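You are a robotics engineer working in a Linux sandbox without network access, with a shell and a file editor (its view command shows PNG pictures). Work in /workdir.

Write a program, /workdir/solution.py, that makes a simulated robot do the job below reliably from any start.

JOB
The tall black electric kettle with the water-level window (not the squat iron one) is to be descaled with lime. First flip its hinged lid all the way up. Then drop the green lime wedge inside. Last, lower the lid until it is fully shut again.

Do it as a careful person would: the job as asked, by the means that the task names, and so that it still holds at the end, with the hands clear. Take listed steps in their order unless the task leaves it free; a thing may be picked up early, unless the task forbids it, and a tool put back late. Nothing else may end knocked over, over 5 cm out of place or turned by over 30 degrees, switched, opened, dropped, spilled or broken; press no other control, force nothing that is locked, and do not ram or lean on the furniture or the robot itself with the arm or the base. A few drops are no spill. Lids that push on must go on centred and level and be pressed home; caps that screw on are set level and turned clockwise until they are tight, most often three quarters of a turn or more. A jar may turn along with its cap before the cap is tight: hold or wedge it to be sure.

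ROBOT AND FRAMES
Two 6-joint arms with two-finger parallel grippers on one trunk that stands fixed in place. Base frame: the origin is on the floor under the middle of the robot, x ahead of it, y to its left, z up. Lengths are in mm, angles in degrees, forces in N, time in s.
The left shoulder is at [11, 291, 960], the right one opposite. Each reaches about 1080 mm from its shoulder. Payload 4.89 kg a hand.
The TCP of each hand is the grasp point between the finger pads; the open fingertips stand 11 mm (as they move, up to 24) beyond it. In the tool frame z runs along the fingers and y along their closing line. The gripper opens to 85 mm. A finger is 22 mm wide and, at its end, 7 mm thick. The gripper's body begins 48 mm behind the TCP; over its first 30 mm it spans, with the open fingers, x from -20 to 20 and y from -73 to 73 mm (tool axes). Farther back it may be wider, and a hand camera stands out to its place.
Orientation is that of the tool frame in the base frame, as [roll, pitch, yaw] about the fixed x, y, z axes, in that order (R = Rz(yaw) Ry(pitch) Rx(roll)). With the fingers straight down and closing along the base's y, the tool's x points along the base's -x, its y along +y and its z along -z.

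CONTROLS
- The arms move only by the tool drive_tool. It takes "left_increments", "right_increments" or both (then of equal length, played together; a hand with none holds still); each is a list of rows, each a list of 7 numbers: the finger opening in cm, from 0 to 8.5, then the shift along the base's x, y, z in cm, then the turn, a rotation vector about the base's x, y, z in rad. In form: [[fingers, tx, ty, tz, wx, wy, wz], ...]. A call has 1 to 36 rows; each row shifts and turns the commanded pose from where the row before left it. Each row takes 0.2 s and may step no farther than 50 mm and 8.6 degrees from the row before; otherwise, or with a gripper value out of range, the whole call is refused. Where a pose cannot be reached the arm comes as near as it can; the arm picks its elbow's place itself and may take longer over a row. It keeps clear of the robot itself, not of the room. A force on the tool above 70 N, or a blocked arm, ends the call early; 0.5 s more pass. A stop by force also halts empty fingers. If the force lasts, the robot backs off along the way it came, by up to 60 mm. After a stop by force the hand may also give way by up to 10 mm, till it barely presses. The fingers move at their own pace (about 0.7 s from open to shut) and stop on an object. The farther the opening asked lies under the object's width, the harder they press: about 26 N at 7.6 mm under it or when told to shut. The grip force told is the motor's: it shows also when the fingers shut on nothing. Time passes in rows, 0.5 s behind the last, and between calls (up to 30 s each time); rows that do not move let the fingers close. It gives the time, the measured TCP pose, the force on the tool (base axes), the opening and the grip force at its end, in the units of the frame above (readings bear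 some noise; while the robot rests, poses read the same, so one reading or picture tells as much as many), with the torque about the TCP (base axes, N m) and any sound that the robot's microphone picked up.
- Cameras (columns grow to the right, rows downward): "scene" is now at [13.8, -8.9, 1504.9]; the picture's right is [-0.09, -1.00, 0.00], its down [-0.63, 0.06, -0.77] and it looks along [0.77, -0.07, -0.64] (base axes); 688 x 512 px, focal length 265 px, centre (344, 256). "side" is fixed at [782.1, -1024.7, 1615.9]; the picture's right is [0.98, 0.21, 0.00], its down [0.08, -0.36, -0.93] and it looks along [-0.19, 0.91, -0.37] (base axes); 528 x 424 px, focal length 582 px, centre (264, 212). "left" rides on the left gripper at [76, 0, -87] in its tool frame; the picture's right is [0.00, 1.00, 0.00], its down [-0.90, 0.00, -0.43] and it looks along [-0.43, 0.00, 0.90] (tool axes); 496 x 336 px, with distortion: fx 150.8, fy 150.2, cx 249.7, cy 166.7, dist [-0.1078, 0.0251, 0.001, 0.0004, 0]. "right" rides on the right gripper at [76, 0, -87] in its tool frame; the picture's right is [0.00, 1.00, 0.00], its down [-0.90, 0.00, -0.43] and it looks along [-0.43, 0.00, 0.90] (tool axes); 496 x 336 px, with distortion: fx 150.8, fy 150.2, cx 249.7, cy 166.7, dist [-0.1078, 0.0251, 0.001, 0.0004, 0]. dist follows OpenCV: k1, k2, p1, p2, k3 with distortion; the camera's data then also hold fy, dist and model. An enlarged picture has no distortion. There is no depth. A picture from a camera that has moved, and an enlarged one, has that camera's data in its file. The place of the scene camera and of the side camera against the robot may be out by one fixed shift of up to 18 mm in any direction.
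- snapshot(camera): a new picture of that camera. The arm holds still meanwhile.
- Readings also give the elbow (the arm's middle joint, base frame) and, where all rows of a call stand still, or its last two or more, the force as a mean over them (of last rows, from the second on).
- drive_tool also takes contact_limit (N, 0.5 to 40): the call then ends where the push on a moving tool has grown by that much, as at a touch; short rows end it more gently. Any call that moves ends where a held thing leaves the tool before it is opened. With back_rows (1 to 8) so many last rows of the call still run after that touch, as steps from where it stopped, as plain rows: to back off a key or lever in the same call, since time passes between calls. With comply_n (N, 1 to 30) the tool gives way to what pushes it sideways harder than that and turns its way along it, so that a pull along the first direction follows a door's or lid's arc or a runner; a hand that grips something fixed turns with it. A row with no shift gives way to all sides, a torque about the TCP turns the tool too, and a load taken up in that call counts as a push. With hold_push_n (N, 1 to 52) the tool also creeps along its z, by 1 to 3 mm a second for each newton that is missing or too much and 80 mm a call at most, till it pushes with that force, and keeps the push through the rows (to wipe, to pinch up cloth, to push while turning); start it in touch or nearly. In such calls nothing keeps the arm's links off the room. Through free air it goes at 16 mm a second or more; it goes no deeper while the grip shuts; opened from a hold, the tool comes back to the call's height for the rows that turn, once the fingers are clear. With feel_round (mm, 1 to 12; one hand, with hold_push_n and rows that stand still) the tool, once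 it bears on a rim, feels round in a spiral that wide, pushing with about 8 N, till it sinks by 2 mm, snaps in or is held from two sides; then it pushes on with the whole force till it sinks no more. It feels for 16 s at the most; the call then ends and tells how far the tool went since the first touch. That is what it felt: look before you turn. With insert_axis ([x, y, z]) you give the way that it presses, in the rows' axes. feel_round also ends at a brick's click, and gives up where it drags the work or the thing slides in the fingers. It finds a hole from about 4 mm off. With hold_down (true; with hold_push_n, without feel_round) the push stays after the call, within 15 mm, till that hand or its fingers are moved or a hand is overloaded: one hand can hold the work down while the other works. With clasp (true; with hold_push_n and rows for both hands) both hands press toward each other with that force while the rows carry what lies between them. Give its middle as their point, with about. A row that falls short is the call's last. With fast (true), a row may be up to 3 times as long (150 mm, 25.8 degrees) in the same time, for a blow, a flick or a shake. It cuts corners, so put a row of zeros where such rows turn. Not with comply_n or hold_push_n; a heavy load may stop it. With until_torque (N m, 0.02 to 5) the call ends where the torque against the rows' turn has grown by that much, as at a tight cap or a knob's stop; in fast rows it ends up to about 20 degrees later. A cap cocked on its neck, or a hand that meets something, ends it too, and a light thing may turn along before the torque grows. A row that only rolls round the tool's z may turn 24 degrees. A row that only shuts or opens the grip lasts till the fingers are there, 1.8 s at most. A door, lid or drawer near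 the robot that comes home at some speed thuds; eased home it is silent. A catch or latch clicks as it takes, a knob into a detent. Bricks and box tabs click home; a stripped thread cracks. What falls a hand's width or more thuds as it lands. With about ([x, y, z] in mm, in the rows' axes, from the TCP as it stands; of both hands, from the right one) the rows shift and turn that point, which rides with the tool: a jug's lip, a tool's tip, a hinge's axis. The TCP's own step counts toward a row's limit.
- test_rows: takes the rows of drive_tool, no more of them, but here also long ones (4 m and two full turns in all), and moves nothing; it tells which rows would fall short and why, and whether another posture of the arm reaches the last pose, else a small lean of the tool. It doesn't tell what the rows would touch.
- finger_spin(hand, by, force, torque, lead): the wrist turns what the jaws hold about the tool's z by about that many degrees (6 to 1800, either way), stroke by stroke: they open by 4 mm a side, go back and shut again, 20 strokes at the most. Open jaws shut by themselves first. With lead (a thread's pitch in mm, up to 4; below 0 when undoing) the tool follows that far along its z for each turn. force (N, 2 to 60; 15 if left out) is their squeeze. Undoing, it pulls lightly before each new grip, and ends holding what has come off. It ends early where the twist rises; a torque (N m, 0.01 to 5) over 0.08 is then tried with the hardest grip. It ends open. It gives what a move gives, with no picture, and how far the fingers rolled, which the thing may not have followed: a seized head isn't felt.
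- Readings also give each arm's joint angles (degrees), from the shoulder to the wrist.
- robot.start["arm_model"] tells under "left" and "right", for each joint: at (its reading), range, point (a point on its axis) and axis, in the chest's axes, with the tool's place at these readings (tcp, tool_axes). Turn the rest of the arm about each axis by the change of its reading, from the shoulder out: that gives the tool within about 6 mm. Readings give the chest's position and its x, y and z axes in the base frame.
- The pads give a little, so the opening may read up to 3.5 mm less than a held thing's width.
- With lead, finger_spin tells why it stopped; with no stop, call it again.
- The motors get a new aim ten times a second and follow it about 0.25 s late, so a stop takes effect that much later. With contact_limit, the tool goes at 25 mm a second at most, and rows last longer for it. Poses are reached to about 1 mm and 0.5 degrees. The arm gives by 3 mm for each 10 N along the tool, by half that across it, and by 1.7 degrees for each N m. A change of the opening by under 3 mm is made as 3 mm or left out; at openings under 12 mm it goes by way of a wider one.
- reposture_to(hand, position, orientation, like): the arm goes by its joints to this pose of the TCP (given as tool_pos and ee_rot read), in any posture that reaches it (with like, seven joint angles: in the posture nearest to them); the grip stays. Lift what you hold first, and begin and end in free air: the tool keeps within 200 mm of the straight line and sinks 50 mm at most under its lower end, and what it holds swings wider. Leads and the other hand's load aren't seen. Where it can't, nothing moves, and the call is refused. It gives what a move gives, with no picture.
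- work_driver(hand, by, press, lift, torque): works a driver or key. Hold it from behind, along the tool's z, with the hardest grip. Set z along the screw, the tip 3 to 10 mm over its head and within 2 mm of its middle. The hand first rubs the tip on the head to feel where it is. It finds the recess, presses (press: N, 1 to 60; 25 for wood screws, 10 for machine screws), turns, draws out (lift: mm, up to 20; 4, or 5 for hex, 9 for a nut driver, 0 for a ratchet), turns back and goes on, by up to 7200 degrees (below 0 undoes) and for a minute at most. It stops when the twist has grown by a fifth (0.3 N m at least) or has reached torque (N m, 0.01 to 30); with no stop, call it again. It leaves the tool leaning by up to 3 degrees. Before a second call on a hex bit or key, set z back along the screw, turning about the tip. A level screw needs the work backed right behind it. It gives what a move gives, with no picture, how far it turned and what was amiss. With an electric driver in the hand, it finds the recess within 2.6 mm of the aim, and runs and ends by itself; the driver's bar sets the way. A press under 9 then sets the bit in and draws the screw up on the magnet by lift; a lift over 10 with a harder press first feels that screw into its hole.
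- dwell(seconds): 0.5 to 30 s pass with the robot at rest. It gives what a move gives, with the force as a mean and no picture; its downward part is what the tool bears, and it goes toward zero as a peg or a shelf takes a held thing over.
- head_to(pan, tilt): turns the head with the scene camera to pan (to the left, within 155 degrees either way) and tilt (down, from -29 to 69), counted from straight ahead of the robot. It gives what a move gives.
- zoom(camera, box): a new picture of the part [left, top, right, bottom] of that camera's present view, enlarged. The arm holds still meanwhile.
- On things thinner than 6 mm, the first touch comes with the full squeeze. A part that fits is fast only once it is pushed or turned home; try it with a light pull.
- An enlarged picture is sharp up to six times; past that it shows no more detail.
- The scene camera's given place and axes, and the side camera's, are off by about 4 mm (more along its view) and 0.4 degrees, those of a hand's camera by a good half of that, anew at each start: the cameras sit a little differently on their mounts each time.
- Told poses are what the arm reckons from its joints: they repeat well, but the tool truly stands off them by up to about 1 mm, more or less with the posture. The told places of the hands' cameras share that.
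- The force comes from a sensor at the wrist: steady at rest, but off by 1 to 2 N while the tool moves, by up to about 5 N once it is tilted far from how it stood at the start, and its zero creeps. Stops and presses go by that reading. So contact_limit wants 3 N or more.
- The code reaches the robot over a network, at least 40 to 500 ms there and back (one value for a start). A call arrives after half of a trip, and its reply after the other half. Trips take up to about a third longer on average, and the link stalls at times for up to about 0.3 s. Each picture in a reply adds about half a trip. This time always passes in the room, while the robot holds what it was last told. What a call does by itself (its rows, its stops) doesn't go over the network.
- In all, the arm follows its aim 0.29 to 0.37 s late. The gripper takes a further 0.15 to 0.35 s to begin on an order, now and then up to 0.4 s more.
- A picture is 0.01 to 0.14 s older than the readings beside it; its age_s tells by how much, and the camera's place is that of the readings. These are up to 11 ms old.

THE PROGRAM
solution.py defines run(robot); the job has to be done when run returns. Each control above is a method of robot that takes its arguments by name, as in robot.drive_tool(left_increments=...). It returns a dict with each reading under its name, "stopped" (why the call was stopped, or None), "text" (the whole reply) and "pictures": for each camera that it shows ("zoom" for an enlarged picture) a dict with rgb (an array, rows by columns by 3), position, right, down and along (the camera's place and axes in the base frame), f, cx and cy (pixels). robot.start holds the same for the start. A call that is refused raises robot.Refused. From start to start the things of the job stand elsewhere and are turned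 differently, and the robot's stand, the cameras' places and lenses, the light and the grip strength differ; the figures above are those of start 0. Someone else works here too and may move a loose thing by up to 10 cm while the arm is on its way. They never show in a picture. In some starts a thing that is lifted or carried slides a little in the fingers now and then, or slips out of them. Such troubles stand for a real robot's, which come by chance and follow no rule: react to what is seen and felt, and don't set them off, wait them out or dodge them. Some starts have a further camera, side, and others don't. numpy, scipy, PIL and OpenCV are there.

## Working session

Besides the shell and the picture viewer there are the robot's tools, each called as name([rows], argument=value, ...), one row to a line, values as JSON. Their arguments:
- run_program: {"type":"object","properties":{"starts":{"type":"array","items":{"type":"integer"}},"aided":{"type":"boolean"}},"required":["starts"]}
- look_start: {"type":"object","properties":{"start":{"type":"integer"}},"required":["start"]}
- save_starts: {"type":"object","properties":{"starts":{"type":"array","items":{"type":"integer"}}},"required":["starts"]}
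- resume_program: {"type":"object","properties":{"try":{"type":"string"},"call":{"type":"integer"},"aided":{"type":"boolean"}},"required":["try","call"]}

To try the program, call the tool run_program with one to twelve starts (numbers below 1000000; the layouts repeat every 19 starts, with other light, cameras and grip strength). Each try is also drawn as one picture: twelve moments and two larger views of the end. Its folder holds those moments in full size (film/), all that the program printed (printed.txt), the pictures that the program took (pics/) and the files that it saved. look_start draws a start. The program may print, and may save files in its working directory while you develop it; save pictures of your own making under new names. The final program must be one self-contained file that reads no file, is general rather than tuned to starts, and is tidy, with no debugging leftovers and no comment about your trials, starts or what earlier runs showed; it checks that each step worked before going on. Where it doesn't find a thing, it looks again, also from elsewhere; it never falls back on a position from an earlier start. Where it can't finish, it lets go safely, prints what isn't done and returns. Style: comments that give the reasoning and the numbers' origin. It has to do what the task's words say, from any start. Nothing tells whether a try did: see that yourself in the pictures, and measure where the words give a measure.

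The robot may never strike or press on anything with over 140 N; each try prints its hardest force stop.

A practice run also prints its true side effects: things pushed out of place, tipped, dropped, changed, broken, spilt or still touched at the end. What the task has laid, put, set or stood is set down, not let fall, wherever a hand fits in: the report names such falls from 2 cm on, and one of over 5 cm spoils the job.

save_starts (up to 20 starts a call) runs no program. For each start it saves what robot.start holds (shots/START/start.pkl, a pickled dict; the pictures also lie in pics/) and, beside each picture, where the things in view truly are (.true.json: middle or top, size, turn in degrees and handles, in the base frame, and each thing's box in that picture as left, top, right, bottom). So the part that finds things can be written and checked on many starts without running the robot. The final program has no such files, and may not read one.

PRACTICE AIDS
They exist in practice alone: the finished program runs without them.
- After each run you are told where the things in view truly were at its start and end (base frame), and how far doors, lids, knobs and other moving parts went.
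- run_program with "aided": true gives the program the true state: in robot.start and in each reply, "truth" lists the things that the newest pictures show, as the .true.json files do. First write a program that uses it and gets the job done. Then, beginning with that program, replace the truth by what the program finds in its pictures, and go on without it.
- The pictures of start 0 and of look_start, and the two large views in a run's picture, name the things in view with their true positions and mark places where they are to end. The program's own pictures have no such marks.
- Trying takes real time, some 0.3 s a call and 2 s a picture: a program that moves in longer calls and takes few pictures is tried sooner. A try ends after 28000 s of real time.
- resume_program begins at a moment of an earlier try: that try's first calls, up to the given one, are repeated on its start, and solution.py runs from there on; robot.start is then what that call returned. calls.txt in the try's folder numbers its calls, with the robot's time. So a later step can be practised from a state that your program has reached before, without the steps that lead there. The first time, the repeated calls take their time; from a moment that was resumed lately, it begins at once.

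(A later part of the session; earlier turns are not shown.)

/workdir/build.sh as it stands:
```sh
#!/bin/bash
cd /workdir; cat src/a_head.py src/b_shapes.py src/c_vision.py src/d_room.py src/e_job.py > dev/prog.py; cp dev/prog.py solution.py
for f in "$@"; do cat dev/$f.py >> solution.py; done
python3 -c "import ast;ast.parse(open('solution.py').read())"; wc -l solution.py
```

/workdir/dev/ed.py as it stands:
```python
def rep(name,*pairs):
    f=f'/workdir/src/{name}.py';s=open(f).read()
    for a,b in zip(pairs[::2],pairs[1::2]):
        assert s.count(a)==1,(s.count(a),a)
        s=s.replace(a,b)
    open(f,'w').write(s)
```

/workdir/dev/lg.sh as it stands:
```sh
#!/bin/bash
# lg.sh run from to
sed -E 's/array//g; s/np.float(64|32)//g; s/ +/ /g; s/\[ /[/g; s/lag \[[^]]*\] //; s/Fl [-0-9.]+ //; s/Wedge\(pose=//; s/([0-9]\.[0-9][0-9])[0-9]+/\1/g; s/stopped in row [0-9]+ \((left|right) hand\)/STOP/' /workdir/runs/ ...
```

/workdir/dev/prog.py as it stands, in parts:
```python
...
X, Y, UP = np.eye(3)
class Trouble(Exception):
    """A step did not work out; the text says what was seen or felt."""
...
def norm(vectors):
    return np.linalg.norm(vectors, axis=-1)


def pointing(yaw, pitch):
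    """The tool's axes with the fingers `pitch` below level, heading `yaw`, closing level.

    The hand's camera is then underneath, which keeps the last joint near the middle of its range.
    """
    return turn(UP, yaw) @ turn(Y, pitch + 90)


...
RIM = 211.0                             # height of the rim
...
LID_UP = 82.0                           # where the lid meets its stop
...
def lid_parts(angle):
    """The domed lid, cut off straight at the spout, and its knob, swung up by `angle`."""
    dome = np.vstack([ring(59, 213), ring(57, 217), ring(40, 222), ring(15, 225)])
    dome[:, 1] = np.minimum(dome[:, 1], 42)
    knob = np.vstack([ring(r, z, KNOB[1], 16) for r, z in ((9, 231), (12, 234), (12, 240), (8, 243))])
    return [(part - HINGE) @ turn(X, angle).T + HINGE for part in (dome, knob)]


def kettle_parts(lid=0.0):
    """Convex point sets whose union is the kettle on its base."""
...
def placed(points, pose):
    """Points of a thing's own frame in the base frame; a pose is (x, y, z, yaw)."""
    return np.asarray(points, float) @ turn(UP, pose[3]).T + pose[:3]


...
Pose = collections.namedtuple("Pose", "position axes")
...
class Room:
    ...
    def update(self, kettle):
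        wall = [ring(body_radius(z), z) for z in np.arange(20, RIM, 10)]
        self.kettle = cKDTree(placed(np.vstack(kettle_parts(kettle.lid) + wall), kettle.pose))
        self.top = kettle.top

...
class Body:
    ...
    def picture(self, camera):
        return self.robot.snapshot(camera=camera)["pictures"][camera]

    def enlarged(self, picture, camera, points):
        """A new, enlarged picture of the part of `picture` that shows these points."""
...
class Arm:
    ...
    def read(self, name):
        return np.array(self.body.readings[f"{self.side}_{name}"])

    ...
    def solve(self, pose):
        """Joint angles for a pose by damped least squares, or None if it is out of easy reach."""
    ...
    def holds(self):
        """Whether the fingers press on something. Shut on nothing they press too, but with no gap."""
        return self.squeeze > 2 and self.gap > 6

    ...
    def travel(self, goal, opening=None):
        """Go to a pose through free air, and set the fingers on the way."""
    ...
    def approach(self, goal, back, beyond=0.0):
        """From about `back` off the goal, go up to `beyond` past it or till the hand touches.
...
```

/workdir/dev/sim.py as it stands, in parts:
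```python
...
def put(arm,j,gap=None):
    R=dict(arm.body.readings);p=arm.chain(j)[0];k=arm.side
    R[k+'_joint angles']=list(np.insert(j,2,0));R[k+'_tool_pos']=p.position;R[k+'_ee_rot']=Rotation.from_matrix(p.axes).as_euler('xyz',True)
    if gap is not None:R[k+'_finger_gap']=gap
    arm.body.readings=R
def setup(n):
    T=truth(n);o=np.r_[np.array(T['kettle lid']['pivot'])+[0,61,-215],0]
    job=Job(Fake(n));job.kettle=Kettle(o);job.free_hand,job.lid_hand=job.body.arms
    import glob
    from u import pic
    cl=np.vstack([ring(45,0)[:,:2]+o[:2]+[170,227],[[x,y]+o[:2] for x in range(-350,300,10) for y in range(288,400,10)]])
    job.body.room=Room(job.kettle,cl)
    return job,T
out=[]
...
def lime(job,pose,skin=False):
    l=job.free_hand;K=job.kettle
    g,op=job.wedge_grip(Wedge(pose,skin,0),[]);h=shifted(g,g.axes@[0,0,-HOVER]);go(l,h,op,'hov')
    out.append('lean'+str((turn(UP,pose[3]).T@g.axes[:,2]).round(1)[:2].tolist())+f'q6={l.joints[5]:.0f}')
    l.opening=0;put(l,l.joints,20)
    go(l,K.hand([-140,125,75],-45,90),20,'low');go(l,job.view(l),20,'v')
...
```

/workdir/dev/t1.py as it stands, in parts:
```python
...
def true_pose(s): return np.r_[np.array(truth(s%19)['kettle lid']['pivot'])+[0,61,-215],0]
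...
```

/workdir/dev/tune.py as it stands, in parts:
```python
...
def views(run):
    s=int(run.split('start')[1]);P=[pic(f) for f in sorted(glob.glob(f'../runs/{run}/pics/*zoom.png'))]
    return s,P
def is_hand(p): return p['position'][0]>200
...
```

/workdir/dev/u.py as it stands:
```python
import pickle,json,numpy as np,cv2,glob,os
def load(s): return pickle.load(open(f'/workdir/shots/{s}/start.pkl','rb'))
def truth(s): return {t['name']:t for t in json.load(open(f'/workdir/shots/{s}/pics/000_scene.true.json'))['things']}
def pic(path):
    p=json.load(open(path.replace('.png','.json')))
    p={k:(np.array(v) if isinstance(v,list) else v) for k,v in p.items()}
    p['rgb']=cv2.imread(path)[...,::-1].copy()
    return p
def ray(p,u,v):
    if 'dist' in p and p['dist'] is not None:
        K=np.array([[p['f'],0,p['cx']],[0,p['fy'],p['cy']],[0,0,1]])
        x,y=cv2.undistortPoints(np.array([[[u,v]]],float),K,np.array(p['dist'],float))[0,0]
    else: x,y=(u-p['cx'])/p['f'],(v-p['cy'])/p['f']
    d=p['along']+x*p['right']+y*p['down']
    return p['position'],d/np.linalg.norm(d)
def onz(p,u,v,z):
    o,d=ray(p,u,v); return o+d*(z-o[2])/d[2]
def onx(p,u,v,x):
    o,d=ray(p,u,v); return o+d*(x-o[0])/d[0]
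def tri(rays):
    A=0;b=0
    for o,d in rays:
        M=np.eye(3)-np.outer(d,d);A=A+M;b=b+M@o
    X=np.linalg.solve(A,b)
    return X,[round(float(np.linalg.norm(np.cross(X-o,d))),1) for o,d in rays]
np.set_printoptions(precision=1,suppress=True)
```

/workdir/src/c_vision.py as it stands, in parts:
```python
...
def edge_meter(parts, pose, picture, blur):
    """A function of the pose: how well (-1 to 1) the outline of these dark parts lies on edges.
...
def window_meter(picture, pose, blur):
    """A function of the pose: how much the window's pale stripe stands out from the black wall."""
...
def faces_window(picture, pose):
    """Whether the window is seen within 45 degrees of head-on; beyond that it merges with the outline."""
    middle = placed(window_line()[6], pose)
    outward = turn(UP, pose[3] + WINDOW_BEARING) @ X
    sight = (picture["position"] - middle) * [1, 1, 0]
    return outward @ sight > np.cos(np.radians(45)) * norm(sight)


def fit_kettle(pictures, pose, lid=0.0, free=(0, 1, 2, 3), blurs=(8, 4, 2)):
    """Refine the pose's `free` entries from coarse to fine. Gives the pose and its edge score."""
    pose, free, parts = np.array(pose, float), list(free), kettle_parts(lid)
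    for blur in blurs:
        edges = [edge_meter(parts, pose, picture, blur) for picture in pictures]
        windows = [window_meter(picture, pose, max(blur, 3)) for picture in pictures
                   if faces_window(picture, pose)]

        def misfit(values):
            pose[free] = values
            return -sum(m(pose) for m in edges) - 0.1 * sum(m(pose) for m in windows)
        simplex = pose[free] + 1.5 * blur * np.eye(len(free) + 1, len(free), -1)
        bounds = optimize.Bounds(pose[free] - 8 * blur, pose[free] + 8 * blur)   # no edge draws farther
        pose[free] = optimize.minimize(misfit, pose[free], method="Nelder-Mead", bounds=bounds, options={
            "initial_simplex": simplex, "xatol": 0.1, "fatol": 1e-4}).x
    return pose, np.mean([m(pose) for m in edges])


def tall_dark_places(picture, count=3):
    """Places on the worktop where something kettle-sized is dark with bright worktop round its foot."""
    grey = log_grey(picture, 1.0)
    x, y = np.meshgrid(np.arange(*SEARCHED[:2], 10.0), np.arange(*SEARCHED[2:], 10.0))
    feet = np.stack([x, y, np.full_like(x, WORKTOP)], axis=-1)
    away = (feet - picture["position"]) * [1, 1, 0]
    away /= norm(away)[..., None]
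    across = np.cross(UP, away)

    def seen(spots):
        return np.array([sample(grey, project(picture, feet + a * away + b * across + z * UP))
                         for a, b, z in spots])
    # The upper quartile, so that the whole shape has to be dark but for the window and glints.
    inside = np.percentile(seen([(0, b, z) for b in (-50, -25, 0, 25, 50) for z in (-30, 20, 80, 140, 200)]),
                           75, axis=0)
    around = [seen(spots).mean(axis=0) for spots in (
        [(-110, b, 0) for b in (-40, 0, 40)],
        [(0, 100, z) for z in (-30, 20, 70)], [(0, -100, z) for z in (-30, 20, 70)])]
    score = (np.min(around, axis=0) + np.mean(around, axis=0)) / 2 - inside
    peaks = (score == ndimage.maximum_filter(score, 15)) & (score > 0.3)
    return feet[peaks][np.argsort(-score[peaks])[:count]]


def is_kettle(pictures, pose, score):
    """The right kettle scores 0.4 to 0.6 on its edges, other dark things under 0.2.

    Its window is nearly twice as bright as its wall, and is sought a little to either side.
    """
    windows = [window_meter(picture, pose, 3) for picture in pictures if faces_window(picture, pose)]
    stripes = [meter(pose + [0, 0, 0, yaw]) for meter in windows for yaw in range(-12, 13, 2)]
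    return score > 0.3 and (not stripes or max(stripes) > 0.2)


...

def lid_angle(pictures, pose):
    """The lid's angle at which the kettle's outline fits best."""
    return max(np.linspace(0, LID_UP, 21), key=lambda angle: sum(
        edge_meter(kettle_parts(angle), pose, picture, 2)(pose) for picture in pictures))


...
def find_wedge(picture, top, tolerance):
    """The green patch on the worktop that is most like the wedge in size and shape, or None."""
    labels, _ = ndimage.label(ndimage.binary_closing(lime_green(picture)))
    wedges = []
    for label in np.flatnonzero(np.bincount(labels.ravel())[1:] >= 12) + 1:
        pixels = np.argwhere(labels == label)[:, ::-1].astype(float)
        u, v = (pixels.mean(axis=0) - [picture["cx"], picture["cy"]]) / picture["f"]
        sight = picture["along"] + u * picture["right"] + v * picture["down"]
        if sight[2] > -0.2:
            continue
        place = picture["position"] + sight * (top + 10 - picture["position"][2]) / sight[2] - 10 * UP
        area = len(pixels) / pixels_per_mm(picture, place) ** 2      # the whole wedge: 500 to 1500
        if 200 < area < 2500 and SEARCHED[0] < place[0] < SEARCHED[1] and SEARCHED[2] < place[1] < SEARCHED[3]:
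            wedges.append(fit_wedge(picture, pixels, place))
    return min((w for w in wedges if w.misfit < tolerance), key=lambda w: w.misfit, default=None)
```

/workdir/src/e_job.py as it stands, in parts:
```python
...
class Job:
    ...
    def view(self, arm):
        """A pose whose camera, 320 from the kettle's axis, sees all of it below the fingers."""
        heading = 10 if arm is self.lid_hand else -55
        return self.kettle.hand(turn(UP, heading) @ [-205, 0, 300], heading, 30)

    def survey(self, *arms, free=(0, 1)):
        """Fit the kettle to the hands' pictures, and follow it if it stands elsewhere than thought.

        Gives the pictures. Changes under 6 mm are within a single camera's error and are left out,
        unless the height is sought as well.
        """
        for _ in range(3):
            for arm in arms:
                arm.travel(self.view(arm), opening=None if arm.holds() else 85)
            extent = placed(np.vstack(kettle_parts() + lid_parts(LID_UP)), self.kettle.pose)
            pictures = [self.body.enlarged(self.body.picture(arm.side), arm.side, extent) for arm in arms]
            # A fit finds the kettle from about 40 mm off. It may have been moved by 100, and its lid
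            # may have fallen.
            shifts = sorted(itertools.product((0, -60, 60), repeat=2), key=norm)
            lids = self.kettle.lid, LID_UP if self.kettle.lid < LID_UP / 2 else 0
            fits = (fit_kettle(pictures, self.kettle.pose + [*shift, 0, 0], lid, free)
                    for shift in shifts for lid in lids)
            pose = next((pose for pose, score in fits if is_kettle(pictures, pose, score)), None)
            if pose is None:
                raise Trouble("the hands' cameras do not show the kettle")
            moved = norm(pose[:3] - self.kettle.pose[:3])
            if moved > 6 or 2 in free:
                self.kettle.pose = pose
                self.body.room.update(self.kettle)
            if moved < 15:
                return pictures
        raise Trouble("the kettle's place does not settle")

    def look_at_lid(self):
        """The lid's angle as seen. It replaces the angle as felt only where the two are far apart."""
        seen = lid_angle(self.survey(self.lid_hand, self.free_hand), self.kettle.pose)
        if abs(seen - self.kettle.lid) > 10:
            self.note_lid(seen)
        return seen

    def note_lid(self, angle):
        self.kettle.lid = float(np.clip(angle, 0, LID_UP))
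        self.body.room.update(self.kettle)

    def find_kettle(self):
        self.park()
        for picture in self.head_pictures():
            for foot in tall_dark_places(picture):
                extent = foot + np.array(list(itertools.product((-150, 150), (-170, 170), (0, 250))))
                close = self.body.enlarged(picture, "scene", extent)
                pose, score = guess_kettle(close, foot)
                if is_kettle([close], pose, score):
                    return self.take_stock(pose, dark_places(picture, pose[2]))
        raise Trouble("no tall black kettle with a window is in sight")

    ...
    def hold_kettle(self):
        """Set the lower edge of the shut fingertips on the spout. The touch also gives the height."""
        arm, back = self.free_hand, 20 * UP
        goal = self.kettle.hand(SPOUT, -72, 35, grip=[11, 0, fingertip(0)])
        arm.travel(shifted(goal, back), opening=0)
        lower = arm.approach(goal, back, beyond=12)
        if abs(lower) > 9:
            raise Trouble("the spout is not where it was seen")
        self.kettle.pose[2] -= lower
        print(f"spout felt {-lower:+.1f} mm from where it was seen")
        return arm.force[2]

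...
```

```bash
cd /workdir/dev; cat > e4.py <<'EOF'
from ed import rep
s=open('../src/c_vision.py').read()
a=s.index('def fit_kettle(');b=s.index('def tall_dark_places(')
s=s[:a]+'''def fit_kettle(picture, pose, lid=0.0, free=(0, 1, 2, 3), blurs=(8, 4, 2)):
    """Refine the pose's `free` entries from coarse to fine. Gives the pose and its edge score."""
    pose, free, parts = np.array(pose, float), list(free), kettle_parts(lid)
    for blur in blurs:
        edges, window = edge_meter(parts, pose, picture, blur), window_meter(picture, pose, max(blur, 3))
        weight = 0.1 if faces_window(picture, pose) else 0     # the window is a tenth of what is seen

        def misfit(values):
            pose[free] = values
            return -edges(pose) - weight * window(pose)
        simplex = pose[free] + 1.5 * blur * np.eye(len(free) + 1, len(free), -1)
        bounds = optimize.Bounds(pose[free] - 8 * blur, pose[free] + 8 * blur)   # no edge draws farther
        pose[free] = optimize.minimize(misfit, pose[free], method="Nelder-Mead", bounds=bounds, options={
            "initial_simplex": simplex, "xatol": 0.1, "fatol": 1e-4}).x
    return pose, edges(pose)


'''+s[b:]
a=s.index('def is_kettle(');b=s.index('def lid_angle(')
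s=s[:a]+'''def is_kettle(picture, pose, score):
    """The right kettle scores 0.45 to 0.6 on its edges, other dark things under 0.2.

    Its window is nearly twice as bright as its wall, and is sought a little to either side.
    """
    window = window_meter(picture, pose, 3)
    stripe = max(window(pose + [0, 0, 0, yaw]) for yaw in range(-12, 13, 2))
    return score > 0.3 and (stripe > 0.2 or not faces_window(picture, pose))


def guess_kettle(picture, foot):
    """The pose in which the kettle's outline explains the dark thing at `foot`, or None."""
    pose, _ = fit_kettle(picture, [*foot, 0], free=(0, 1), blurs=(12, 6))
    parts, poses = kettle_parts(), [np.r_[pose[:3], yaw] for yaw in range(-180, 180, 10)]
    pose = max(poses, key=lambda p: edge_meter(parts, p, picture, 5)(p))
    pose, _ = fit_kettle(picture, pose, free=(0, 1, 3), blurs=(6, 3))
    pose, score = fit_kettle(picture, pose, blurs=(3, 1.5))     # the camera may sit 18 mm too high or low
    return pose if is_kettle(picture, pose, score) else None


def track_kettle(picture, pose, lid, free):
    """The kettle's pose near where it was last known, or None.

    A fit finds it from about 40 mm off, but it may have been moved by 100 or its lid have fallen.
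    """
    shifts = sorted(itertools.product((0, -60, 60), repeat=2), key=norm)
    for shift, angle in itertools.product(shifts, (lid, LID_UP if lid < LID_UP / 2 else 0)):
        found, score = fit_kettle(picture, pose + [*shift, 0, 0], angle, free)
        if is_kettle(picture, found, score):
            return found
    return None


'''+s[b:]
open('../src/c_vision.py','w').write(s)

s=open('../src/e_job.py').read()
a=s.index('    def survey(');b=s.index('    def look_at_lid(')
s=s[:a]+'''    def survey(self, *arms, free=(0, 1)):
        """Fit the kettle to the hands' pictures, and follow it if it stands elsewhere than thought.

        Each camera is off in its own way, so each is fitted alone and the mean is taken. Changes
        under 8 mm are within one camera's error and are left out, unless the height is sought as
        well. Gives the pictures.
        """
        for _ in range(3):
            for arm in arms:
                arm.travel(self.view(arm), opening=None if arm.holds() else 85)
            extent = placed(np.vstack(kettle_parts() + lid_parts(LID_UP)), self.kettle.pose)
            pictures = [self.body.enlarged(self.body.picture(arm.side), arm.side, extent) for arm in arms]
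            poses = [track_kettle(picture, self.kettle.pose, self.kettle.lid, free) for picture in pictures]
            poses = [pose for pose in poses if pose is not None]
            if not poses:
                raise Trouble("the hands' cameras do not show the kettle")
            pose = np.mean(poses, axis=0)
            moved = norm(pose[:3] - self.kettle.pose[:3])
            if moved > 8 or 2 in free:
                self.kettle.pose = pose
                self.body.room.update(self.kettle)
            if moved < 15:      # else the views were aimed too far beside it
                return pictures
        raise Trouble("the kettle's place does not settle")

'''+s[b:]
open('../src/e_job.py','w').write(s)
rep('e_job',
'''                close = self.body.enlarged(picture, "scene", extent)
                pose, score = guess_kettle(close, foot)
                if is_kettle([close], pose, score):
''','''                pose = guess_kettle(self.body.enlarged(picture, "scene", extent), foot)
                if pose is not None:
''',
'''        arm, back = self.free_hand, 20 * UP
''','''        arm, back = self.free_hand, 22 * UP
''',
'''        lower = arm.approach(goal, back, beyond=12)
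        if abs(lower) > 9:
''','''        lower = arm.approach(goal, back, beyond=15)
        if abs(lower) > 12:     # the cameras give the height to about 4
''')
EOF
python3 e4.py; cat > t7.py <<'EOF'
from tune import *
import sys,time
E=[];S=[]
for run in sorted(glob.glob('../runs/02[014]_*')):
    s,P=views(run[8:]);H=[p for p in P if is_hand(p)];tp=true_pose(s)
    rs=np.random.RandomState(s)
    R=[track_kettle(p,tp+np.r_[rs.uniform(-18,18,3),.3],0,(0,1,2)) for p in H[:2]]
    E.append(np.mean(R,0)-tp);S.append([fit_kettle(p,r,0,(0,1),(2,))[1] for p,r in zip(H,R)])
    o=[]
    for i,p in enumerate(H[2:]):
        a=rs.uniform(0,6.28);d=rs.uniform(30,100)*np.r_[np.cos(a),np.sin(a),0,0];t=time.time()
        r=track_kettle(p,tp+d,rs.choice([0,82]),(0,1));o.append('None' if r is None else f'{norm((r-tp)[:2]):.0f}')
    print(s,*o,end=' | ')
E=np.array(E);print();print(E.mean(0).round(1),E.std(0).round(1),np.abs(E).max(0).round(1),np.min(S,0),np.max(S,0))
EOF
time python3 t7.py
```

```text
0 2 2 2 3 2 2 3 1 1 | 11 1 5 11 5 5 11 4 8 7 | 17 2 1 4 1 1 4 1 7 1 | 2 11 2 2 10 20 8 3 | 4 3 3 2 3 3 2 3 3 4 | 9 5 2 2 6 2 5 1 | 20 3 4 2 5 5 2 5 2 5 | 22 4 3 6 3 3 6 3 7 3 | 24 0 3 1 3 2 2 2 1 3 | 25 7 3 3 6 3 6 3 | 26 3 4 3 4 4 2 4 3 4 | 27 4 1 5 1 1 5 1 5 0 5 19 | 29 2 2 | 31 6 2 2 6 2 6 2 | 32 1 5 2 4 4 2 15 1 4 | 33 7 1 1 7 1 7 1 | 34 5 2 3 5 3 3 3 | 35 4 3 2 4 2 4 3 | 29 2 2 2 1 2 2 18 2 2 4 2 | 39 1 6 2 5 6 2 6 2 6 | 41 6 2 6 2 7 2 2 6 2 5 2 | 43 0 3 1 3 1 2 2 1 2 1 3 | 45 7 10 7 10 6 10 10 6 10 7 10 | 46 2 1 3 1 1 3 1 3 2 | 48 6 2 7 2 6 2 2 6 2 6 2 | 50 1 7 1 7 1 7 7 2 7 6 6 | 52 7 4 7 4 7 4 4 7 4 6 5 | 54 3 3 3 3 4 2 2 5 2 4 2 | 56 5 4 5 4 6 4 4 5 4 4 4 | 57 5 2 5 2 2 5 2 4 2 | 
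[ 0.6 -1.1 -0.9  0.3] [2.2 2.7 1.3 0. ] [4.4 8.5 3.6 0.3] [0.5 0.4] [0.6 0.6]
real	0m47.705s
user	0m47.638s
sys	0m0.160s
```

```bash
cd /workdir/dev; cat > t7.py <<'EOF'
from tune import *
import sys,time
E=[];S=[]
for run in sorted(glob.glob('../runs/02[014]_*')):
    s,P=views(run[8:]);H=[p for p in P if is_hand(p)];tp=true_pose(s)
    rs=np.random.RandomState(s)
    R=[track_kettle(p,tp+np.r_[rs.uniform(-18,18,3),.3],0,(0,1,2)) for p in H[:2]]
    R2=[fit_kettle(p,r,0,(0,1,2),(4,2))[0] for p,r in zip(H,R)]
    print(s,*[(r-tp)[:3].round(1) for r in R+R2],(np.mean(R,0)-tp)[:3].round(1))
    E.append([np.mean(R,0)-tp,np.mean(R2,0)-tp])
E=np.array(E);print();print(E.mean(0).round(1),E.std(0).round(1),np.abs(E).max(0).round(1))
EOF
time python3 t7.py
```

```text
0 [-1.3 -1.8  2.3] [ 0.7  1.  -0.7] [-1.3 -1.8  2.3] [ 0.8  1.  -0.8] [-0.3 -0.4  0.8]
11 [-0.4 -0.1  1.3] [-2.3  0.4 -3.5] [-0.4 -0.1  1.4] [-2.3  0.4 -3.5] [-1.3  0.2 -1.1]
17 [ 1.7  1.4 -3.6] [-0.7 -0.7 -2.6] [ 1.8  1.4 -3.6] [-0.7 -0.6 -2.5] [ 0.5  0.4 -3.1]
2 [ 2.4 -1.5 -0.5] [-1.9 -1.  -2. ] [ 2.4 -1.6 -0.5] [-1.9 -1.  -2. ] [ 0.2 -1.3 -1.2]
4 [-4.7 -0.6  1.2] [ 1.6 -2.1 -0.1] [-4.6 -0.6  1.1] [ 1.6 -2.1 -0.2] [-1.5 -1.3  0.5]
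9 [-7.1  0.3  1.6] [ 0.4 -0.5 -2.2] [-7.1  0.2  1.6] [ 0.3 -0.5 -2.2] [-3.4 -0.1 -0.3]
20 [-1.9  2.8  0.3] [-3.5 -2.9 -3.1] [-1.9  2.8  0.4] [-3.5 -2.9 -3.1] [-2.7 -0.  -1.4]
22 [2.5 1.4 1.1] [-0.6 -3.5 -0.5] [2.4 1.5 1.2] [-0.6 -3.5 -0.4] [ 0.9 -1.   0.3]
24 [-0.1 -0.9  0.2] [  5.2 -16.1  -1.1] [-0.1 -0.9  0.2] [  5.2 -16.1  -1.1] [ 2.5 -8.5 -0.5]
25 [2.9 2.4 1.7] [-2.3 -1.9 -2.3] [2.9 2.4 1.8] [-2.3 -1.9 -2.3] [ 0.3  0.3 -0.3]
26 [ 3.  -0.1 -0.3] [ 3.1 -7.2 -4.4] [ 2.9 -0.1 -0.2] [ 3.1 -7.2 -4.4] [ 3.1 -3.7 -2.3]
27 [ 4.2  2.  -1.8] [ 1.1 -2.4 -4.5] [ 4.2  2.  -1.8] [ 1.1 -2.4 -4.5] [ 2.6 -0.2 -3.1]
29 [-1.1  1.5  2. ] [  7.5 -15.   -1. ] [-1.   1.5  1.9] [  7.5 -15.   -0.9] [ 3.2 -6.8  0.5]
31 [2.3 2.1 1.9] [ 0.2  1.  -1.3] [2.3 2.1 2. ] [ 0.2  0.9 -1.4] [1.2 1.5 0.3]
32 [-1.1  0.9 -0.1] [-3.  -0.9 -4.4] [-1.1  0.9 -0.1] [-2.9 -1.  -4.5] [-2.  -0.  -2.3]
33 [2.2 3.  2.6] [-1.4 -1.1 -1.2] [2.2 3.  2.6] [-1.4 -1.1 -1.2] [0.4 0.9 0.7]
34 [-2.1  3.8  0.8] [ 0.7 -3.3 -1.2] [-2.1  3.8  0.8] [ 0.7 -3.2 -1.1] [-0.7  0.3 -0.2]
35 [0.9 2.3 0.4] [-2.   1.2 -1.4] [0.9 2.3 0.5] [-2.   1.1 -1.4] [-0.5  1.7 -0.5]
29 [-1.1  1.7  1.6] [  9.  -14.8  -1.2] [-1.1  1.7  1.5] [  9.  -14.8  -1.2] [ 3.9 -6.5  0.2]
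39 [ 1.7  0.5 -0.6] [ 5.3 -3.6 -0.8] [ 1.7  0.5 -0.6] [ 5.3 -3.6 -0.7] [ 3.5 -1.6 -0.7]
41 [-2.7 -5.5 -1.3] [ 0.8 -3.  -0.9] [-2.8 -5.6 -1.3] [ 0.8 -3.  -1. ] [-1.  -4.3 -1.1]
43 [ 1.1 -0.4 -1.3] [-2.2 -3.1 -1.2] [ 1.2 -0.3 -1.3] [-2.2 -3.  -1.1] [-0.5 -1.8 -1.2]
45 [-5.6 -2.4 -1.2] [-3.1  4.  -6. ] [-5.6 -2.5 -1.2] [-3.1  4.  -6. ] [-4.4  0.8 -3.6]
46 [-1.3  2.1  1.4] [ 1.7 -2.8 -5. ] [-1.3  2.1  1.5] [ 1.8 -2.9 -5.2] [ 0.2 -0.4 -1.8]
48 [ 4.7 -1.1  1.5] [ 0.9  0.5 -2.4] [ 4.8 -1.2  1.4] [ 0.9  0.4 -2.4] [ 2.8 -0.3 -0.5]
50 [ 2.2  1.3 -3.1] [ 2.2 -8.5 -2.8] [ 2.3  1.3 -3.1] [ 2.2 -8.5 -2.8] [ 2.2 -3.6 -2.9]
52 [5.4 2.7 1. ] [-2.   1.7 -2.7] [5.3 2.7 1. ] [-2.   1.7 -2.7] [ 1.7  2.2 -0.8]
54 [ 0.4  3.2 -0.5] [1.9 1.  0.3] [ 0.4  3.2 -0.5] [2.  1.  0.3] [ 1.2  2.1 -0.1]
56 [ 4.9  1.2 -0.1] [ 3.8 -6.9 -5.1] [ 5.1  1.2 -0.2] [ 3.9 -6.9 -5.1] [ 4.4 -2.8 -2.6]
57 [1.6 3.8 1. ] [ 1.8  1.3 -0.3] [1.5 3.8 1. ] [ 1.8  1.4 -0.3] [1.7 2.6 0.3]

[[ 0.6 -1.1 -0.9  0.3]
 [ 0.6 -1.1 -0.9  0.3]] [[2.2 2.7 1.3 0. ]
 [2.2 2.7 1.3 0. ]] [[4.4 8.5 3.6 0.3]
 [4.5 8.5 3.6 0.3]]
real	0m7.451s
user	0m7.582s
sys	0m0.068s
```

```bash
cd /workdir/dev; cat > t7.py <<'EOF'
from tune import *
import sys,time
D=[]
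for run in sorted(glob.glob('../runs/02[014]_*')):
    s,P=views(run[8:]);H=[p for p in P if is_hand(p)];tp=true_pose(s)
    for k in range(3):
        rs=np.random.RandomState(s+100*k)
        R=[track_kettle(p,tp+np.r_[rs.uniform(-18,18,3),.3],0,(0,1,2)) for p in H[:2]]
        R2=[track_kettle(p,tp+np.r_[rs.uniform(-4,4,2),rs.uniform(-1,1),.3],0,(0,1)) for p in H[:2]]
        D.append((tp,H[:2],R,R2))
def fuse(H,R,w):
    W=[]
    for p,r in zip(H,R):
        d=r[:3]+100*UP-p['position'];d/=norm(d);W.append(np.eye(3)-(1-w)*np.outer(d,d))
    return np.linalg.solve(sum(W),sum(m@r[:3] for m,r in zip(W,R)))
for i in (2,3):
  for w in (1,.5,.3,.2,.1,.03):
    E=np.array([fuse(d[1],d[i],w)-d[0][:3] for d in D]);print(w,E.mean(0).round(1),E.std(0).round(1),np.abs(E).max(0).round(1))
  for c in (0,1):
    E=np.array([d[i][c][:3]-d[0][:3] for d in D]);print('cam',c,E.mean(0).round(1),E.std(0).round(1),np.abs(E).max(0).round(1))
EOF
time python3 t7.py
```

```text
1 [ 0.6 -1.1 -0.9] [2.2 2.7 1.2] [4.4 8.5 3.6]
0.5 [ 0.3 -0.5 -0.6] [1.9 2.2 1.3] [3.6 6.6 4.3]
0.3 [ 0.  -0.2 -0.3] [1.7 2.  1.5] [4.  5.5 4.9]
0.2 [-0.2  0.  -0.1] [1.7 1.9 1.7] [4.5 4.7 5.4]
0.1 [-0.6  0.3  0.2] [1.7 1.8 2. ] [5.2 4.7 6.1]
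0.03 [-1.1  0.6  0.6] [1.9 1.8 2.4] [6. 5. 7.]
cam 0 [0.5 0.9 0.3] [3.  2.  1.5] [7.1 5.6 3.7]
cam 1 [ 0.8 -3.  -2.2] [3.1 4.9 1.6] [ 9.  16.1  6. ]
1 [-0.1  0.5 -0.1] [2.1 1.6 0.4] [6.2 4.  0.9]
0.5 [-0.3  0.4  0. ] [1.8 1.5 0.5] [4.9 3.9 1.2]
0.3 [-0.5  0.5  0.2] [1.7 1.5 0.7] [4.6 4.1 2.1]
0.2 [-0.6  0.5  0.3] [1.7 1.5 0.9] [5.  4.3 2.8]
0.1 [-0.8  0.6  0.4] [1.7 1.5 1.3] [5.5 4.6 3.9]
0.03 [-1.1  0.6  0.6] [1.9 1.6 1.6] [6.2 4.9 5.1]
cam 0 [ 0.8  0.9 -0.1] [3.1 2.  0.6] [7.3 5.5 1. ]
cam 1 [-0.9  0.  -0.1] [2.3 2.7 0.6] [5.5 8.1 1. ]
real	0m17.904s
user	0m17.997s
sys	0m0.068s
```

```bash
cd /workdir/dev; cat > e5.py <<'EOF'
from ed import rep
rep('c_vision',
'''def lid_angle(''','''def triangulate(fits):
    """The kettle's place from pairs of picture and fitted pose.

    A fit scatters by about 2 mm across its camera's line of sight and by 4 along it; so it gets
    a quarter of the weight there.
    """
    sights = [pose[:3] + RIM / 2 * UP - picture["position"] for picture, pose in fits]
    weights = [np.eye(3) - 0.75 * np.outer(sight, sight) / (sight @ sight) for sight in sights]
    return np.linalg.solve(sum(weights), sum(weight @ pose[:3] for weight, (_, pose) in zip(weights, fits)))


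def lid_angle(''')
rep('e_job',
'''        Each camera is off in its own way, so each is fitted alone and the mean is taken. Changes
        under 8 mm are within one camera's error and are left out, unless the height is sought as
        well. Gives the pictures.
''','''        Gives the pictures. Changes under 8 mm are within a single camera's error and are left out,
        unless the height is sought as well.
''',
'''            poses = [track_kettle(picture, self.kettle.pose, self.kettle.lid, free) for picture in pictures]
            poses = [pose for pose in poses if pose is not None]
            if not poses:
                raise Trouble("the hands' cameras do not show the kettle")
            pose = np.mean(poses, axis=0)
            moved = norm(pose[:3] - self.kettle.pose[:3])
            if moved > 8 or 2 in free:
                self.kettle.pose = pose
''','''            fits = [(picture, pose) for picture in pictures
                    if (pose := track_kettle(picture, self.kettle.pose, self.kettle.lid, free)) is not None]
            if not fits:
                raise Trouble("the hands' cameras do not show the kettle")
            shift = (triangulate(fits) - self.kettle.pose[:3])[list(free)]
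            moved = norm(shift)
            if moved > 8 or 2 in free:
                self.kettle.pose[list(free)] += shift
''')
EOF
python3 e5.py; cd ..; ./build.sh hook; sed -n '/def survey/,/def look_at_lid/p' src/e_job.py; cat dev/mont.py
```

```text
1064 solution.py
    def survey(self, *arms, free=(0, 1)):
        """Fit the kettle to the hands' pictures, and follow it if it stands elsewhere than thought.

        Gives the pictures. Changes under 8 mm are within a single camera's error and are left out,
        unless the height is sought as well.
        """
        for _ in range(3):
            for arm in arms:
                arm.travel(self.view(arm), opening=None if arm.holds() else 85)
            extent = placed(np.vstack(kettle_parts() + lid_parts(LID_UP)), self.kettle.pose)
            pictures = [self.body.enlarged(self.body.picture(arm.side), arm.side, extent) for arm in arms]
            fits = [(picture, pose) for picture in pictures
                    if (pose := track_kettle(picture, self.kettle.pose, self.kettle.lid, free)) is not None]
            if not fits:
                raise Trouble("the hands' cameras do not show the kettle")
            shift = (triangulate(fits) - self.kettle.pose[:3])[list(free)]
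            moved = norm(shift)
            if moved > 8 or 2 in free:
                self.kettle.pose[list(free)] += shift
                self.body.room.update(self.kettle)
            if moved < 15:      # else the views were aimed too far beside it
                return pictures
        raise Trouble("the kettle's place does not settle")

    def look_at_lid(self):
import sys,cv2,numpy as np
def mont(files,out,cols=3,w=520):
    ims=[]
    for f in files:
        im=cv2.imread(f) if isinstance(f,str) else f
        im=cv2.resize(im,(w,int(im.shape[0]*w/im.shape[1])),interpolation=cv2.INTER_AREA)
        if isinstance(f,str): cv2.putText(im,'/'.join(f.replace('/pics','').split('/')[-2:])[:-4],(4,14),0,.45,(0,255,255),1)
        ims.append(im)
    H=max(i.shape[0] for i in ims);ims=[np.pad(i,((0,H-i.shape[0]),(0,0),(0,0))) for i in ims]
    while len(ims)%cols:ims.append(np.zeros_like(ims[0]))
    cv2.imwrite(out,np.vstack([np.hstack(ims[i:i+cols]) for i in range(0,len(ims),cols)]))
if __name__=='__main__':
    mont(sys.argv[3:],'/workdir/dev/m.png',int(sys.argv[1]),int(sys.argv[2]))
```

```bash
cd /workdir; for r in runs/02[014]_*; do python3 - $r <<'EOF'
import re,sys
r=sys.argv[1]
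L=open(r+'/log.txt').read().splitlines()
o=[]
for l in L:
    if 'find_wedge' in l:
        m=re.search(r'array\(\[([^\]]*)\]',l)
        if m:
            v=[float(x) for x in m[1].split(',')];o.append(f"({v[0]:.0f},{v[1]:.0f})")
print(r[5:],' '.join(o))
EOF
done;  dev/lg.sh 024_start48 'pick_wedge' 'carry_wedge'; dev/lg.sh 020_start4 'search_wedge' 'carry_wedge' | head -60
```

```text
020_start0 (515,28) (512,25) (489,23) (489,22) (609,75) (605,75) (581,69) (581,69)
020_start11 (534,282) (532,279) (513,269) (513,269)
020_start17 (911,108) (908,107) (885,107) (885,108)
020_start2 (763,240) (758,236) (751,224)
020_start4 (708,76) (704,73) (679,62) (708,76) (704,73) (679,63) (708,75) (704,73) (680,62) (680,62)
020_start9 (698,167) (695,165) (682,167)
021_start20 (632,68) (629,66) (618,81) (618,80)
021_start22 (678,215) (675,212) (656,201) (656,201)
021_start24 (640,212) (637,211) (624,210) (623,209)
021_start25 (513,60) (511,59) (506,58) (506,57)
021_start26 (514,206) (513,205) (487,188) (487,188)
021_start27 (627,182) (624,181) (617,164) (617,163)
021_start29 
021_start31 (798,247) (794,245) (787,236) (787,235)
021_start32 (658,45) (654,42) (635,37) (635,37)
021_start33 (712,94) (707,91) (704,86) (704,86)
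021_start34 (592,63) (591,60) (590,55) (590,56)
021_start35 (589,82) (588,80) (593,71)
024_start29 (649,48) (646,47) (637,50) (637,50)
024_start39 (624,88) (623,87) (623,77) (623,77)
024_start41 (675,211) (674,208) (656,200) (657,200)
024_start43 (618,204) (616,202) (622,210)
024_start45 (483,185) (482,184) (486,189) (485,189)
024_start46 (617,162) (614,160) (617,165)
024_start48 (650,57) (648,56) (639,51)
024_start50 (790,241) (787,239) (790,235) (790,235) (626,35) (620,35) (618,26) (618,26)
024_start52 (711,86) (706,83) (703,84) (703,84)
024_start54 (586,64) (583,61) (591,75) (591,74)
024_start56 (642,23) (640,22) (641,11) (641,11)
024_start57 (490,21) (488,19) (488,22) (488,22)
> pick_wedge 
 = wedge_grip (([632.6, 47.1, 939.2]), [0.18, 0.18, -0.97])
 85.0 l 30 [620. 35. 1007.] F [-0.1 0. -0.3] gap 48.3 0.0 
 ~ find_wedge ([638.7, 51.4, 916. , 226. ]), on_skin=False, misfit=(1.67))
 90.1 l 21 [632.3 46.6 938.5] F [-0.3 0.1 1. ] gap 48.3 0.1 STOP: the force on the tool changed 
 = approach 0.56
 91.1 l 1 [631.9 46.7 942.2] F [-0.3 -0.1 -0.4] gap 48.3 0.0 
 92.5 l 1 [631.9 46.7 942.2] F [0. 0. -0.4] gap 33.2 0.0 
 94.2 l 1 [631.9 46.7 942.2] F [-0.3 -0.2 -0.2] gap 30.5 0.1 
 97.0 l 1 [631.9 46.7 942.2] F [-0.3 0. 0. ] gap 27.3 0.0 
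 99.8 l 1 [631.9 46.7 942.2] F [-0.4 0. -0.3] gap 24.3 0.0 
 102.7 l 1 [631.9 46.7 942.2] F [-0.2 -0.4 -0.1] gap 24.0 1.3 STOP: the held thing left the tool; 
 105.9 l 1 [631.9 46.8 942.3] F [-0.2 -0.2 -0.4] gap 20.0 8.7 
 108.9 l 1 [631.9 46.7 942.2] F [-0.3 -0.2 -0.3] gap 19.7 24.3 
 112.2 l 7 [619.3 34.3 1009.7] F [0.2 -0.1 -0.8] gap 19.7 24.5 
 = sees_wedge_in_hand True
> search_wedge 
> park 
 73.4 l 20 [350.5 399.5 1219.8] F [0.5 -0.3 0.2] gap 85.3 0.0
 77.6 r 17 [350.2 -399.9 1220.4] F [1.1 0.3 0.7] gap 85.3 0.0
 ~ find_wedge ([707.5, 75.6, 915.1, 64.6]), on_skin=False, misfit=(2.48))
 ~ find_wedge ([704.2, 72.6, 915.1, 71.5]), on_skin=False, misfit=(0.79))
> pick_wedge 
 = wedge_grip (([666.5, 68.8, 936.2]), [-0.0, -0.0, -1.0])
 84.7 l 22 [665.9 68.5 1006.3] F [0.3 0.6 -0.1] gap 48.1 0.1
 ~ find_wedge ([679.3, 62.3, 915.1, 75.1]), on_skin=False, misfit=(3.44))
 = wedge_grip (([679.3, 62.3, 936.2]), [-0.0, -0.0, -1.0])
 86.1 l 1 [679.4 62.3 1006.4] F [0.2 0.3 0. ] gap 48.1 0.0
 ~ find_wedge None
> let_go 
> search_wedge 
> park 
 91.6 l 22 [351. 400.3 1219.7] F [1.4 -0.1 -0.2] gap 48.1 0.0
 92.6 r 1 [350.2 -399.7 1220.3] F [0.3 0.1 -0.2] gap 85.3 0.1
 ~ find_wedge ([707.9, 75.7, 915.1, 60.3]), on_skin=False, misfit=(2.68))
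 ~ find_wedge ([704.2, 72.6, 915.1, 71.4]), on_skin=False, misfit=(0.79))
> pick_wedge 
 = wedge_grip (([666.5, 68.8, 936.2]), [-0.0, -0.0, -1.0])
 100.1 l 24 [666.2 69. 1005.9] F [0.4 0.1 0.5] gap 48.1 0.0
 ~ find_wedge ([679.2, 62.8, 915.1, 75. ]), on_skin=False, misfit=(3.55))
 = wedge_grip (([679.2, 62.8, 936.2]), [-0.0, -0.0, -1.0])
 101.5 l 1 [679.2 63. 1006.2] F [0.3 0.1 -0.2] gap 48.1 0.0
 ~ find_wedge None
> let_go 
> search_wedge 
> park 
 106.9 l 22 [350. 399.2 1220. ] F [1.5 0.1 0.2] gap 48.1 0.0
 107.9 r 1 [349.9 -400.2 1219.3] F [1.3 0.1 0.9] gap 85.3 0.1
 ~ find_wedge ([707.9, 75.4, 915.1, 62.4]), on_skin=False, misfit=(2.66))
 ~ find_wedge ([704.2, 72.6, 915.1, 71.5]), on_skin=False, misfit=(0.79))
> pick_wedge 
 = wedge_grip (([666.5, 68.8, 936.2]), [-0.0, -0.0, -1.0])
 115.5 l 24 [666.2 68.9 1006.1] F [0.5 0.5 0.2] gap 48.1 0.1
 ~ find_wedge ([679.5, 62.3, 915.1, 75.1]), on_skin=False, misfit=(3.49))
 = wedge_grip (([679.5, 62.3, 936.2]), [-0.0, -0.0, -1.0])
 117.0 l 1 [679.4 62.8 1006.3] F [0.7 0.4 0.4] gap 48.1 0.0
 ~ find_wedge ([679.7, 62.2, 915.1, 74.9]), on_skin=False, misfit=(3.65))
 122.1 l 21 [679.3 62.5 937. ] F [0.5 0.5 1.3] gap 48.1 0.1 STOP: the force on the tool changed
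 = approach -0.78
 123.0 l 1 [679.5 62.5 940.1] F [0.6 0.3 -0.1] gap 48.1 0.0
 124.5 l 1 [679.5 62.5 940.1] F [0.2 0.4 -0.1] gap 33.1 0.1
 126.0 l 1 [679.5 62.5 940.1] F [0.4 -0.2 -0.4] gap 29.9 0.0
 129.0 l 1 [679.5 62.5 940.1] F [0.2 -0.1 -0.2] gap 27.3 0.0
 131.8 l 1 [679.5 62.5 940.2] F [-0.1 0.2 0. ] gap 24.4 0.2
 134.3 l 1 [679.5 62.5 940.4] F [0.2 0.1 0.3] gap 23.2 7.3
 137.5 l 1 [679.5 62.5 940.4] F [0. 0.1 0. ] gap 22.9 13.7
 141.0 l 8 [679.4 62.6 1010.2] F [0.6 -0.2 -0.4] gap 22.9 13.1
 = sees_wedge_in_hand True
```

```bash
cd /workdir/dev; grep -ho "misfit=np.float64([0-9.]*)" ../runs/02[14]_*/log.txt | sed 's/[^0-9.]*64(//; s/)//' | sort -n | awk '{a[NR]=$1} END{print a[1],a[int(NR/2)],a[int(NR*.9)],a[NR-2],a[NR-1],a[NR]}'
sed -i 's/g,op=job.wedge_grip(Wedge(pose,skin,0),\[\])/op=48;g=job.wedge_grip(Wedge(pose,skin,0),[])/' sim.py
cat > sim2.py <<'EOF'
from sim import *
from multiprocessing import Pool
def one(a):
    n,dx,dy,yaw=a
    out.clear();job,T=setup(n);l,r=job.body.arms;K=job.kettle;job.note_lid(82)
    put(l,l.solve(Pose(np.array([350.,400,1220]),pointing(0,90))));put(r,r.solve(Pose(np.array([350.,-400,1220]),pointing(0,90))))
    try:
        lime(job,np.r_[K.pose[:2]+[dx,dy],915,yaw]);return 1
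    except Trouble as e: return str(e)[:12]
if __name__=='__main__':
  n=int(sys.argv[1]);print(setup(n)[0].kettle.pose)
  xs=range(160,-400,-40);ys=range(320,-240,-40);Y=(0,45,90,135)
  cells=[(x,y) for x in xs for y in ys if np.hypot(x,y)>100]
  with Pool() as p:R=p.map(one,[(n,x,y,a) for x,y in cells for a in Y])
  M={c:R[4*i:4*i+4] for i,c in enumerate(cells)}
  print('     ',*[f'{y:4d}' for y in ys])
  for x in xs: print(f'{x:5d}',*[''.join('.' if r==1 else 'W' if r.startswith('the wedge') else 'r' for r in M[x,y]) if (x,y) in M else '    ' for y in ys])
EOF
nproc; time python3 sim2.py 1
```

```text
misfit=np.0.34664076734450205 misfit=np.1.3519794084338388 misfit=np.1.8137566682696866 misfit=np.2.1503037327257455 misfit=np.2.2234041634057093 misfit=np.2.5233069252671654
2
[870.  17. 915.   0.]
       320  280  240  200  160  120   80   40    0  -40  -80 -120 -160 -200
  160 ..W. ..W. ..W. ..W. .WW. .WW. WWW. WWWW WWWW WWWW WWWW WWWW WWWW WWWW
  120 .... .... .... .... .... .W.. WWW. WWWW WWWW WWWW WWWW WWWW WWWW WWWW
   80 .... .... .... .... .... .W.. WWWW                WWWW WWWW WWWW WWWW
   40 .... .... .... .... .... W...                          WWWW WWWW WWWW
    0 .... .... .... .... .... W...                          W.WW .WWW .WWW
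  -40 .... .... .... .... .... ....                          ..WW ..W. .WW.
  -80 .... .... .... .... .... .... .W..                WWWW .... .... ....
 -120 .... .... .... .... .... .... .... .... ..W. .W.. ...W .... .... ....
 -160 .... .... .... .... .... .... .... .... .... .... .... .... .... ....
 -200 .... .... .... .... .... .... .... .... .... .... .... .... .... ....
 -240 .... .... .... .... .... .... .... .... .... .... .... .... .... ....
 -280 .... .... .... .... .... .... .... .... .... .... .... .... .... ....
 -320 .... .... .... .... .... .... .... .... .... .... .... .... .... ....
 -360 .... .... .... .... .... .... .... .... .... .... .... .... .... ....
real	1m52.178s
user	3m36.912s
sys	0m0.396s
```

```bash
cd /workdir; grep -l -i "broken" -r runs --include=*.txt --include=*.json 2>/dev/null | head; ls runs; ls runs/024_start48
```

```text
002_start0
003_start0
004_start0
005_start0
006_start0
007_start0
008_start0
009_start0
010_start0
010_start11
010_start13
010_start15
010_start17
010_start18
010_start2
010_start3
010_start6
010_start9
011_start0
012_start0
013_start0
014_start0
015_start0
016_start0
017_start0
018_start0
019_start0
020_start0
020_start11
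020_start17
020_start2
020_start4
020_start9
021_start20
021_start22
021_start24
021_start25
021_start26
021_start27
021_start29
021_start31
021_start32
021_start33
021_start34
021_start35
022_start27
023_start27
024_start29
024_start39
024_start41
024_start43
024_start45
024_start46
024_start48
024_start50
024_start52
024_start54
024_start56
024_start57
calls.txt
film
film.png
log.txt
pics
printed.txt
solution.py
```

```bash
cd /workdir; for r in 013 014 015 016 017 018 019; do echo == $r; sed -n '/^def run(robot)/,$p' runs/${r}_start0/solution.py | tail -n 22 | cut -c1-170 | tail -14; cut -c1-160 runs/${r}_start0/printed.txt | tail -12; done 2>&1 | head -190
```

```text
== 013
def run(robot):
    r=robot.start
    print(r['t'],r.get('left_finger_gap'),r.get('left_finger_force'),[t for t in r.get('truth',[]) if 'lime' in t['name']])
    robot.zoom(camera='left',box=[190,150,310,270])
94.5 19.6 25.9 [{'name': 'lime wedge', 'centre': [650.0, 170.0, 1205.0], 'size': [54.0, 26.0, 25.0], 'yaw': -54.0, 'tilt': 60, 'foot_top_z': [1175.0, 1235.0]}]
== 014
def run(robot):
    r=robot.start
    print(r['t'],r.get('left_finger_gap'),r.get('left_finger_force'),[t for t in r.get('truth',[]) if 'lime' in t['name']])
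    robot.zoom(camera='left',box=[190,150,310,270])
85.7 20.4 26.3 []
== 015
def run(robot):
    r=robot.start
    print(r['t'],r.get('left_finger_gap'),r.get('left_finger_force'),[t for t in r.get('truth',[]) if 'lime' in t['name']])
    robot.zoom(camera='left',box=[190,150,310,270])
88.0 20.4 25.9 []
== 016
def run(robot):
    r=robot.start
    print(r['t'],r.get('left_finger_gap'),r.get('left_finger_force'),[t for t in r.get('truth',[]) if 'lime' in t['name']])
    robot.zoom(camera='left',box=[190,150,310,270])
91.2 20.4 25.9 []
== 017
def run(robot):
    for k in range(5):
        r=robot.dwell(seconds=6)
        print(r['t'],r.get('left_finger_gap'),r.get('left_finger_force'),[l for l in r['text'].splitlines() if 'heard' in l])
    robot.zoom(camera='left',box=[190,150,310,270])
94.7 20.4 25.8 []
101.3 20.4 25.9 []
107.9 20.4 25.8 []
114.5 20.4 25.4 []
121.2 20.4 25.4 []
== 018
def run(robot):
    for g in (27,26,25,24.5,24,23.5,23,22.5,22,21.5,21,20,19,18):
        robot.drive_tool(left_increments=[[3.2,0,0,0,0,0,0]])
        r=robot.drive_tool(left_increments=[[g/10,0,0,0,0,0,0]])
        a=r['left_finger_gap'],r['left_finger_force']
        r=robot.dwell(seconds=1)
        print(g,a,r['left_finger_gap'],r['left_finger_force'],r['left_wrist_force'])
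25 (24.8, 0.0) 24.8 0.0 [0.7, -0.8, 0.9]
24.5 (24.8, 0.1) 24.8 0.1 [0.8, -0.7, 0.9]
24 (24.1, 0.3) 24.1 0.1 [0.6, -1.0, 0.7]
23.5 (23.7, 1.7) 23.7 1.4 [0.5, -0.8, 0.4]
23 (23.7, 2.0) 23.7 2.3 [0.9, -1.0, 0.4]
22.5 (23.7, 2.8) 23.7 2.0 [0.9, -0.9, 0.5]
22 (22.6, 24.7) 22.6 6.3 [1.0, -0.6, 0.4]
21.5 (22.6, 2.7) 22.9 2.4 [0.8, -0.7, 0.3]
21 (21.8, 1.3) 22.6 3.1 [0.7, -0.2, 0.7]
20 (22.6, 4.6) 22.6 4.5 [0.6, 0.2, 0.6]
19 (21.8, 7.0) 21.8 6.9 [0.7, -0.2, 0.0]
18 (21.8, 9.0) 21.8 9.2 [1.1, 0.0, 0.6]
== 019
MODEL={'left': {'at': [20.66, -11.63, 0.0, 73.73, 62.07, 89.96, 20.7], 'range': [[-170.0, 170.0], [-95.0, 112.0], [0.0, 0.0], [2.0, 164.0], [-66.0, 273.0], [-170.0, 170.0

def run(robot):
    robot.start['arm_model']=MODEL
    b=Body(robot);l=b.left;K=Kettle([770,18,915,0],82)
    def log(t): print(t,b.readings['t'],l.gap,l.read('finger_force'))
    for g in (30,27,24,21,18,15):
        l.fingers(g);log(g)
        for k in range(2): b.note(robot.dwell(seconds=.5));log('   ')
    l.move(shifted(l.aim,70*UP),step=10);log('up')
    for k in range(3):
        l.travel(K.hand([-140,125,75],-45,90));log('low')
        l.travel(K.hand(turn(UP,-55)@[-205,0,300],-55,30));log('view')
    robot.zoom(camera='left',box=[190,150,310,270])
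    100.8 22.9 13.7
    102.0 22.9 13.4
15 103.5 22.6 19.2
    104.7 22.6 18.7
    105.8 22.6 19.1
up 108.1 22.6 19.3
low 111.1 22.6 18.7
view 113.7 21.8 18.5
low 116.2 21.8 18.6
view 118.8 21.8 18.7
low 121.3 21.8 18.0
view 123.9 21.8 18.3
```

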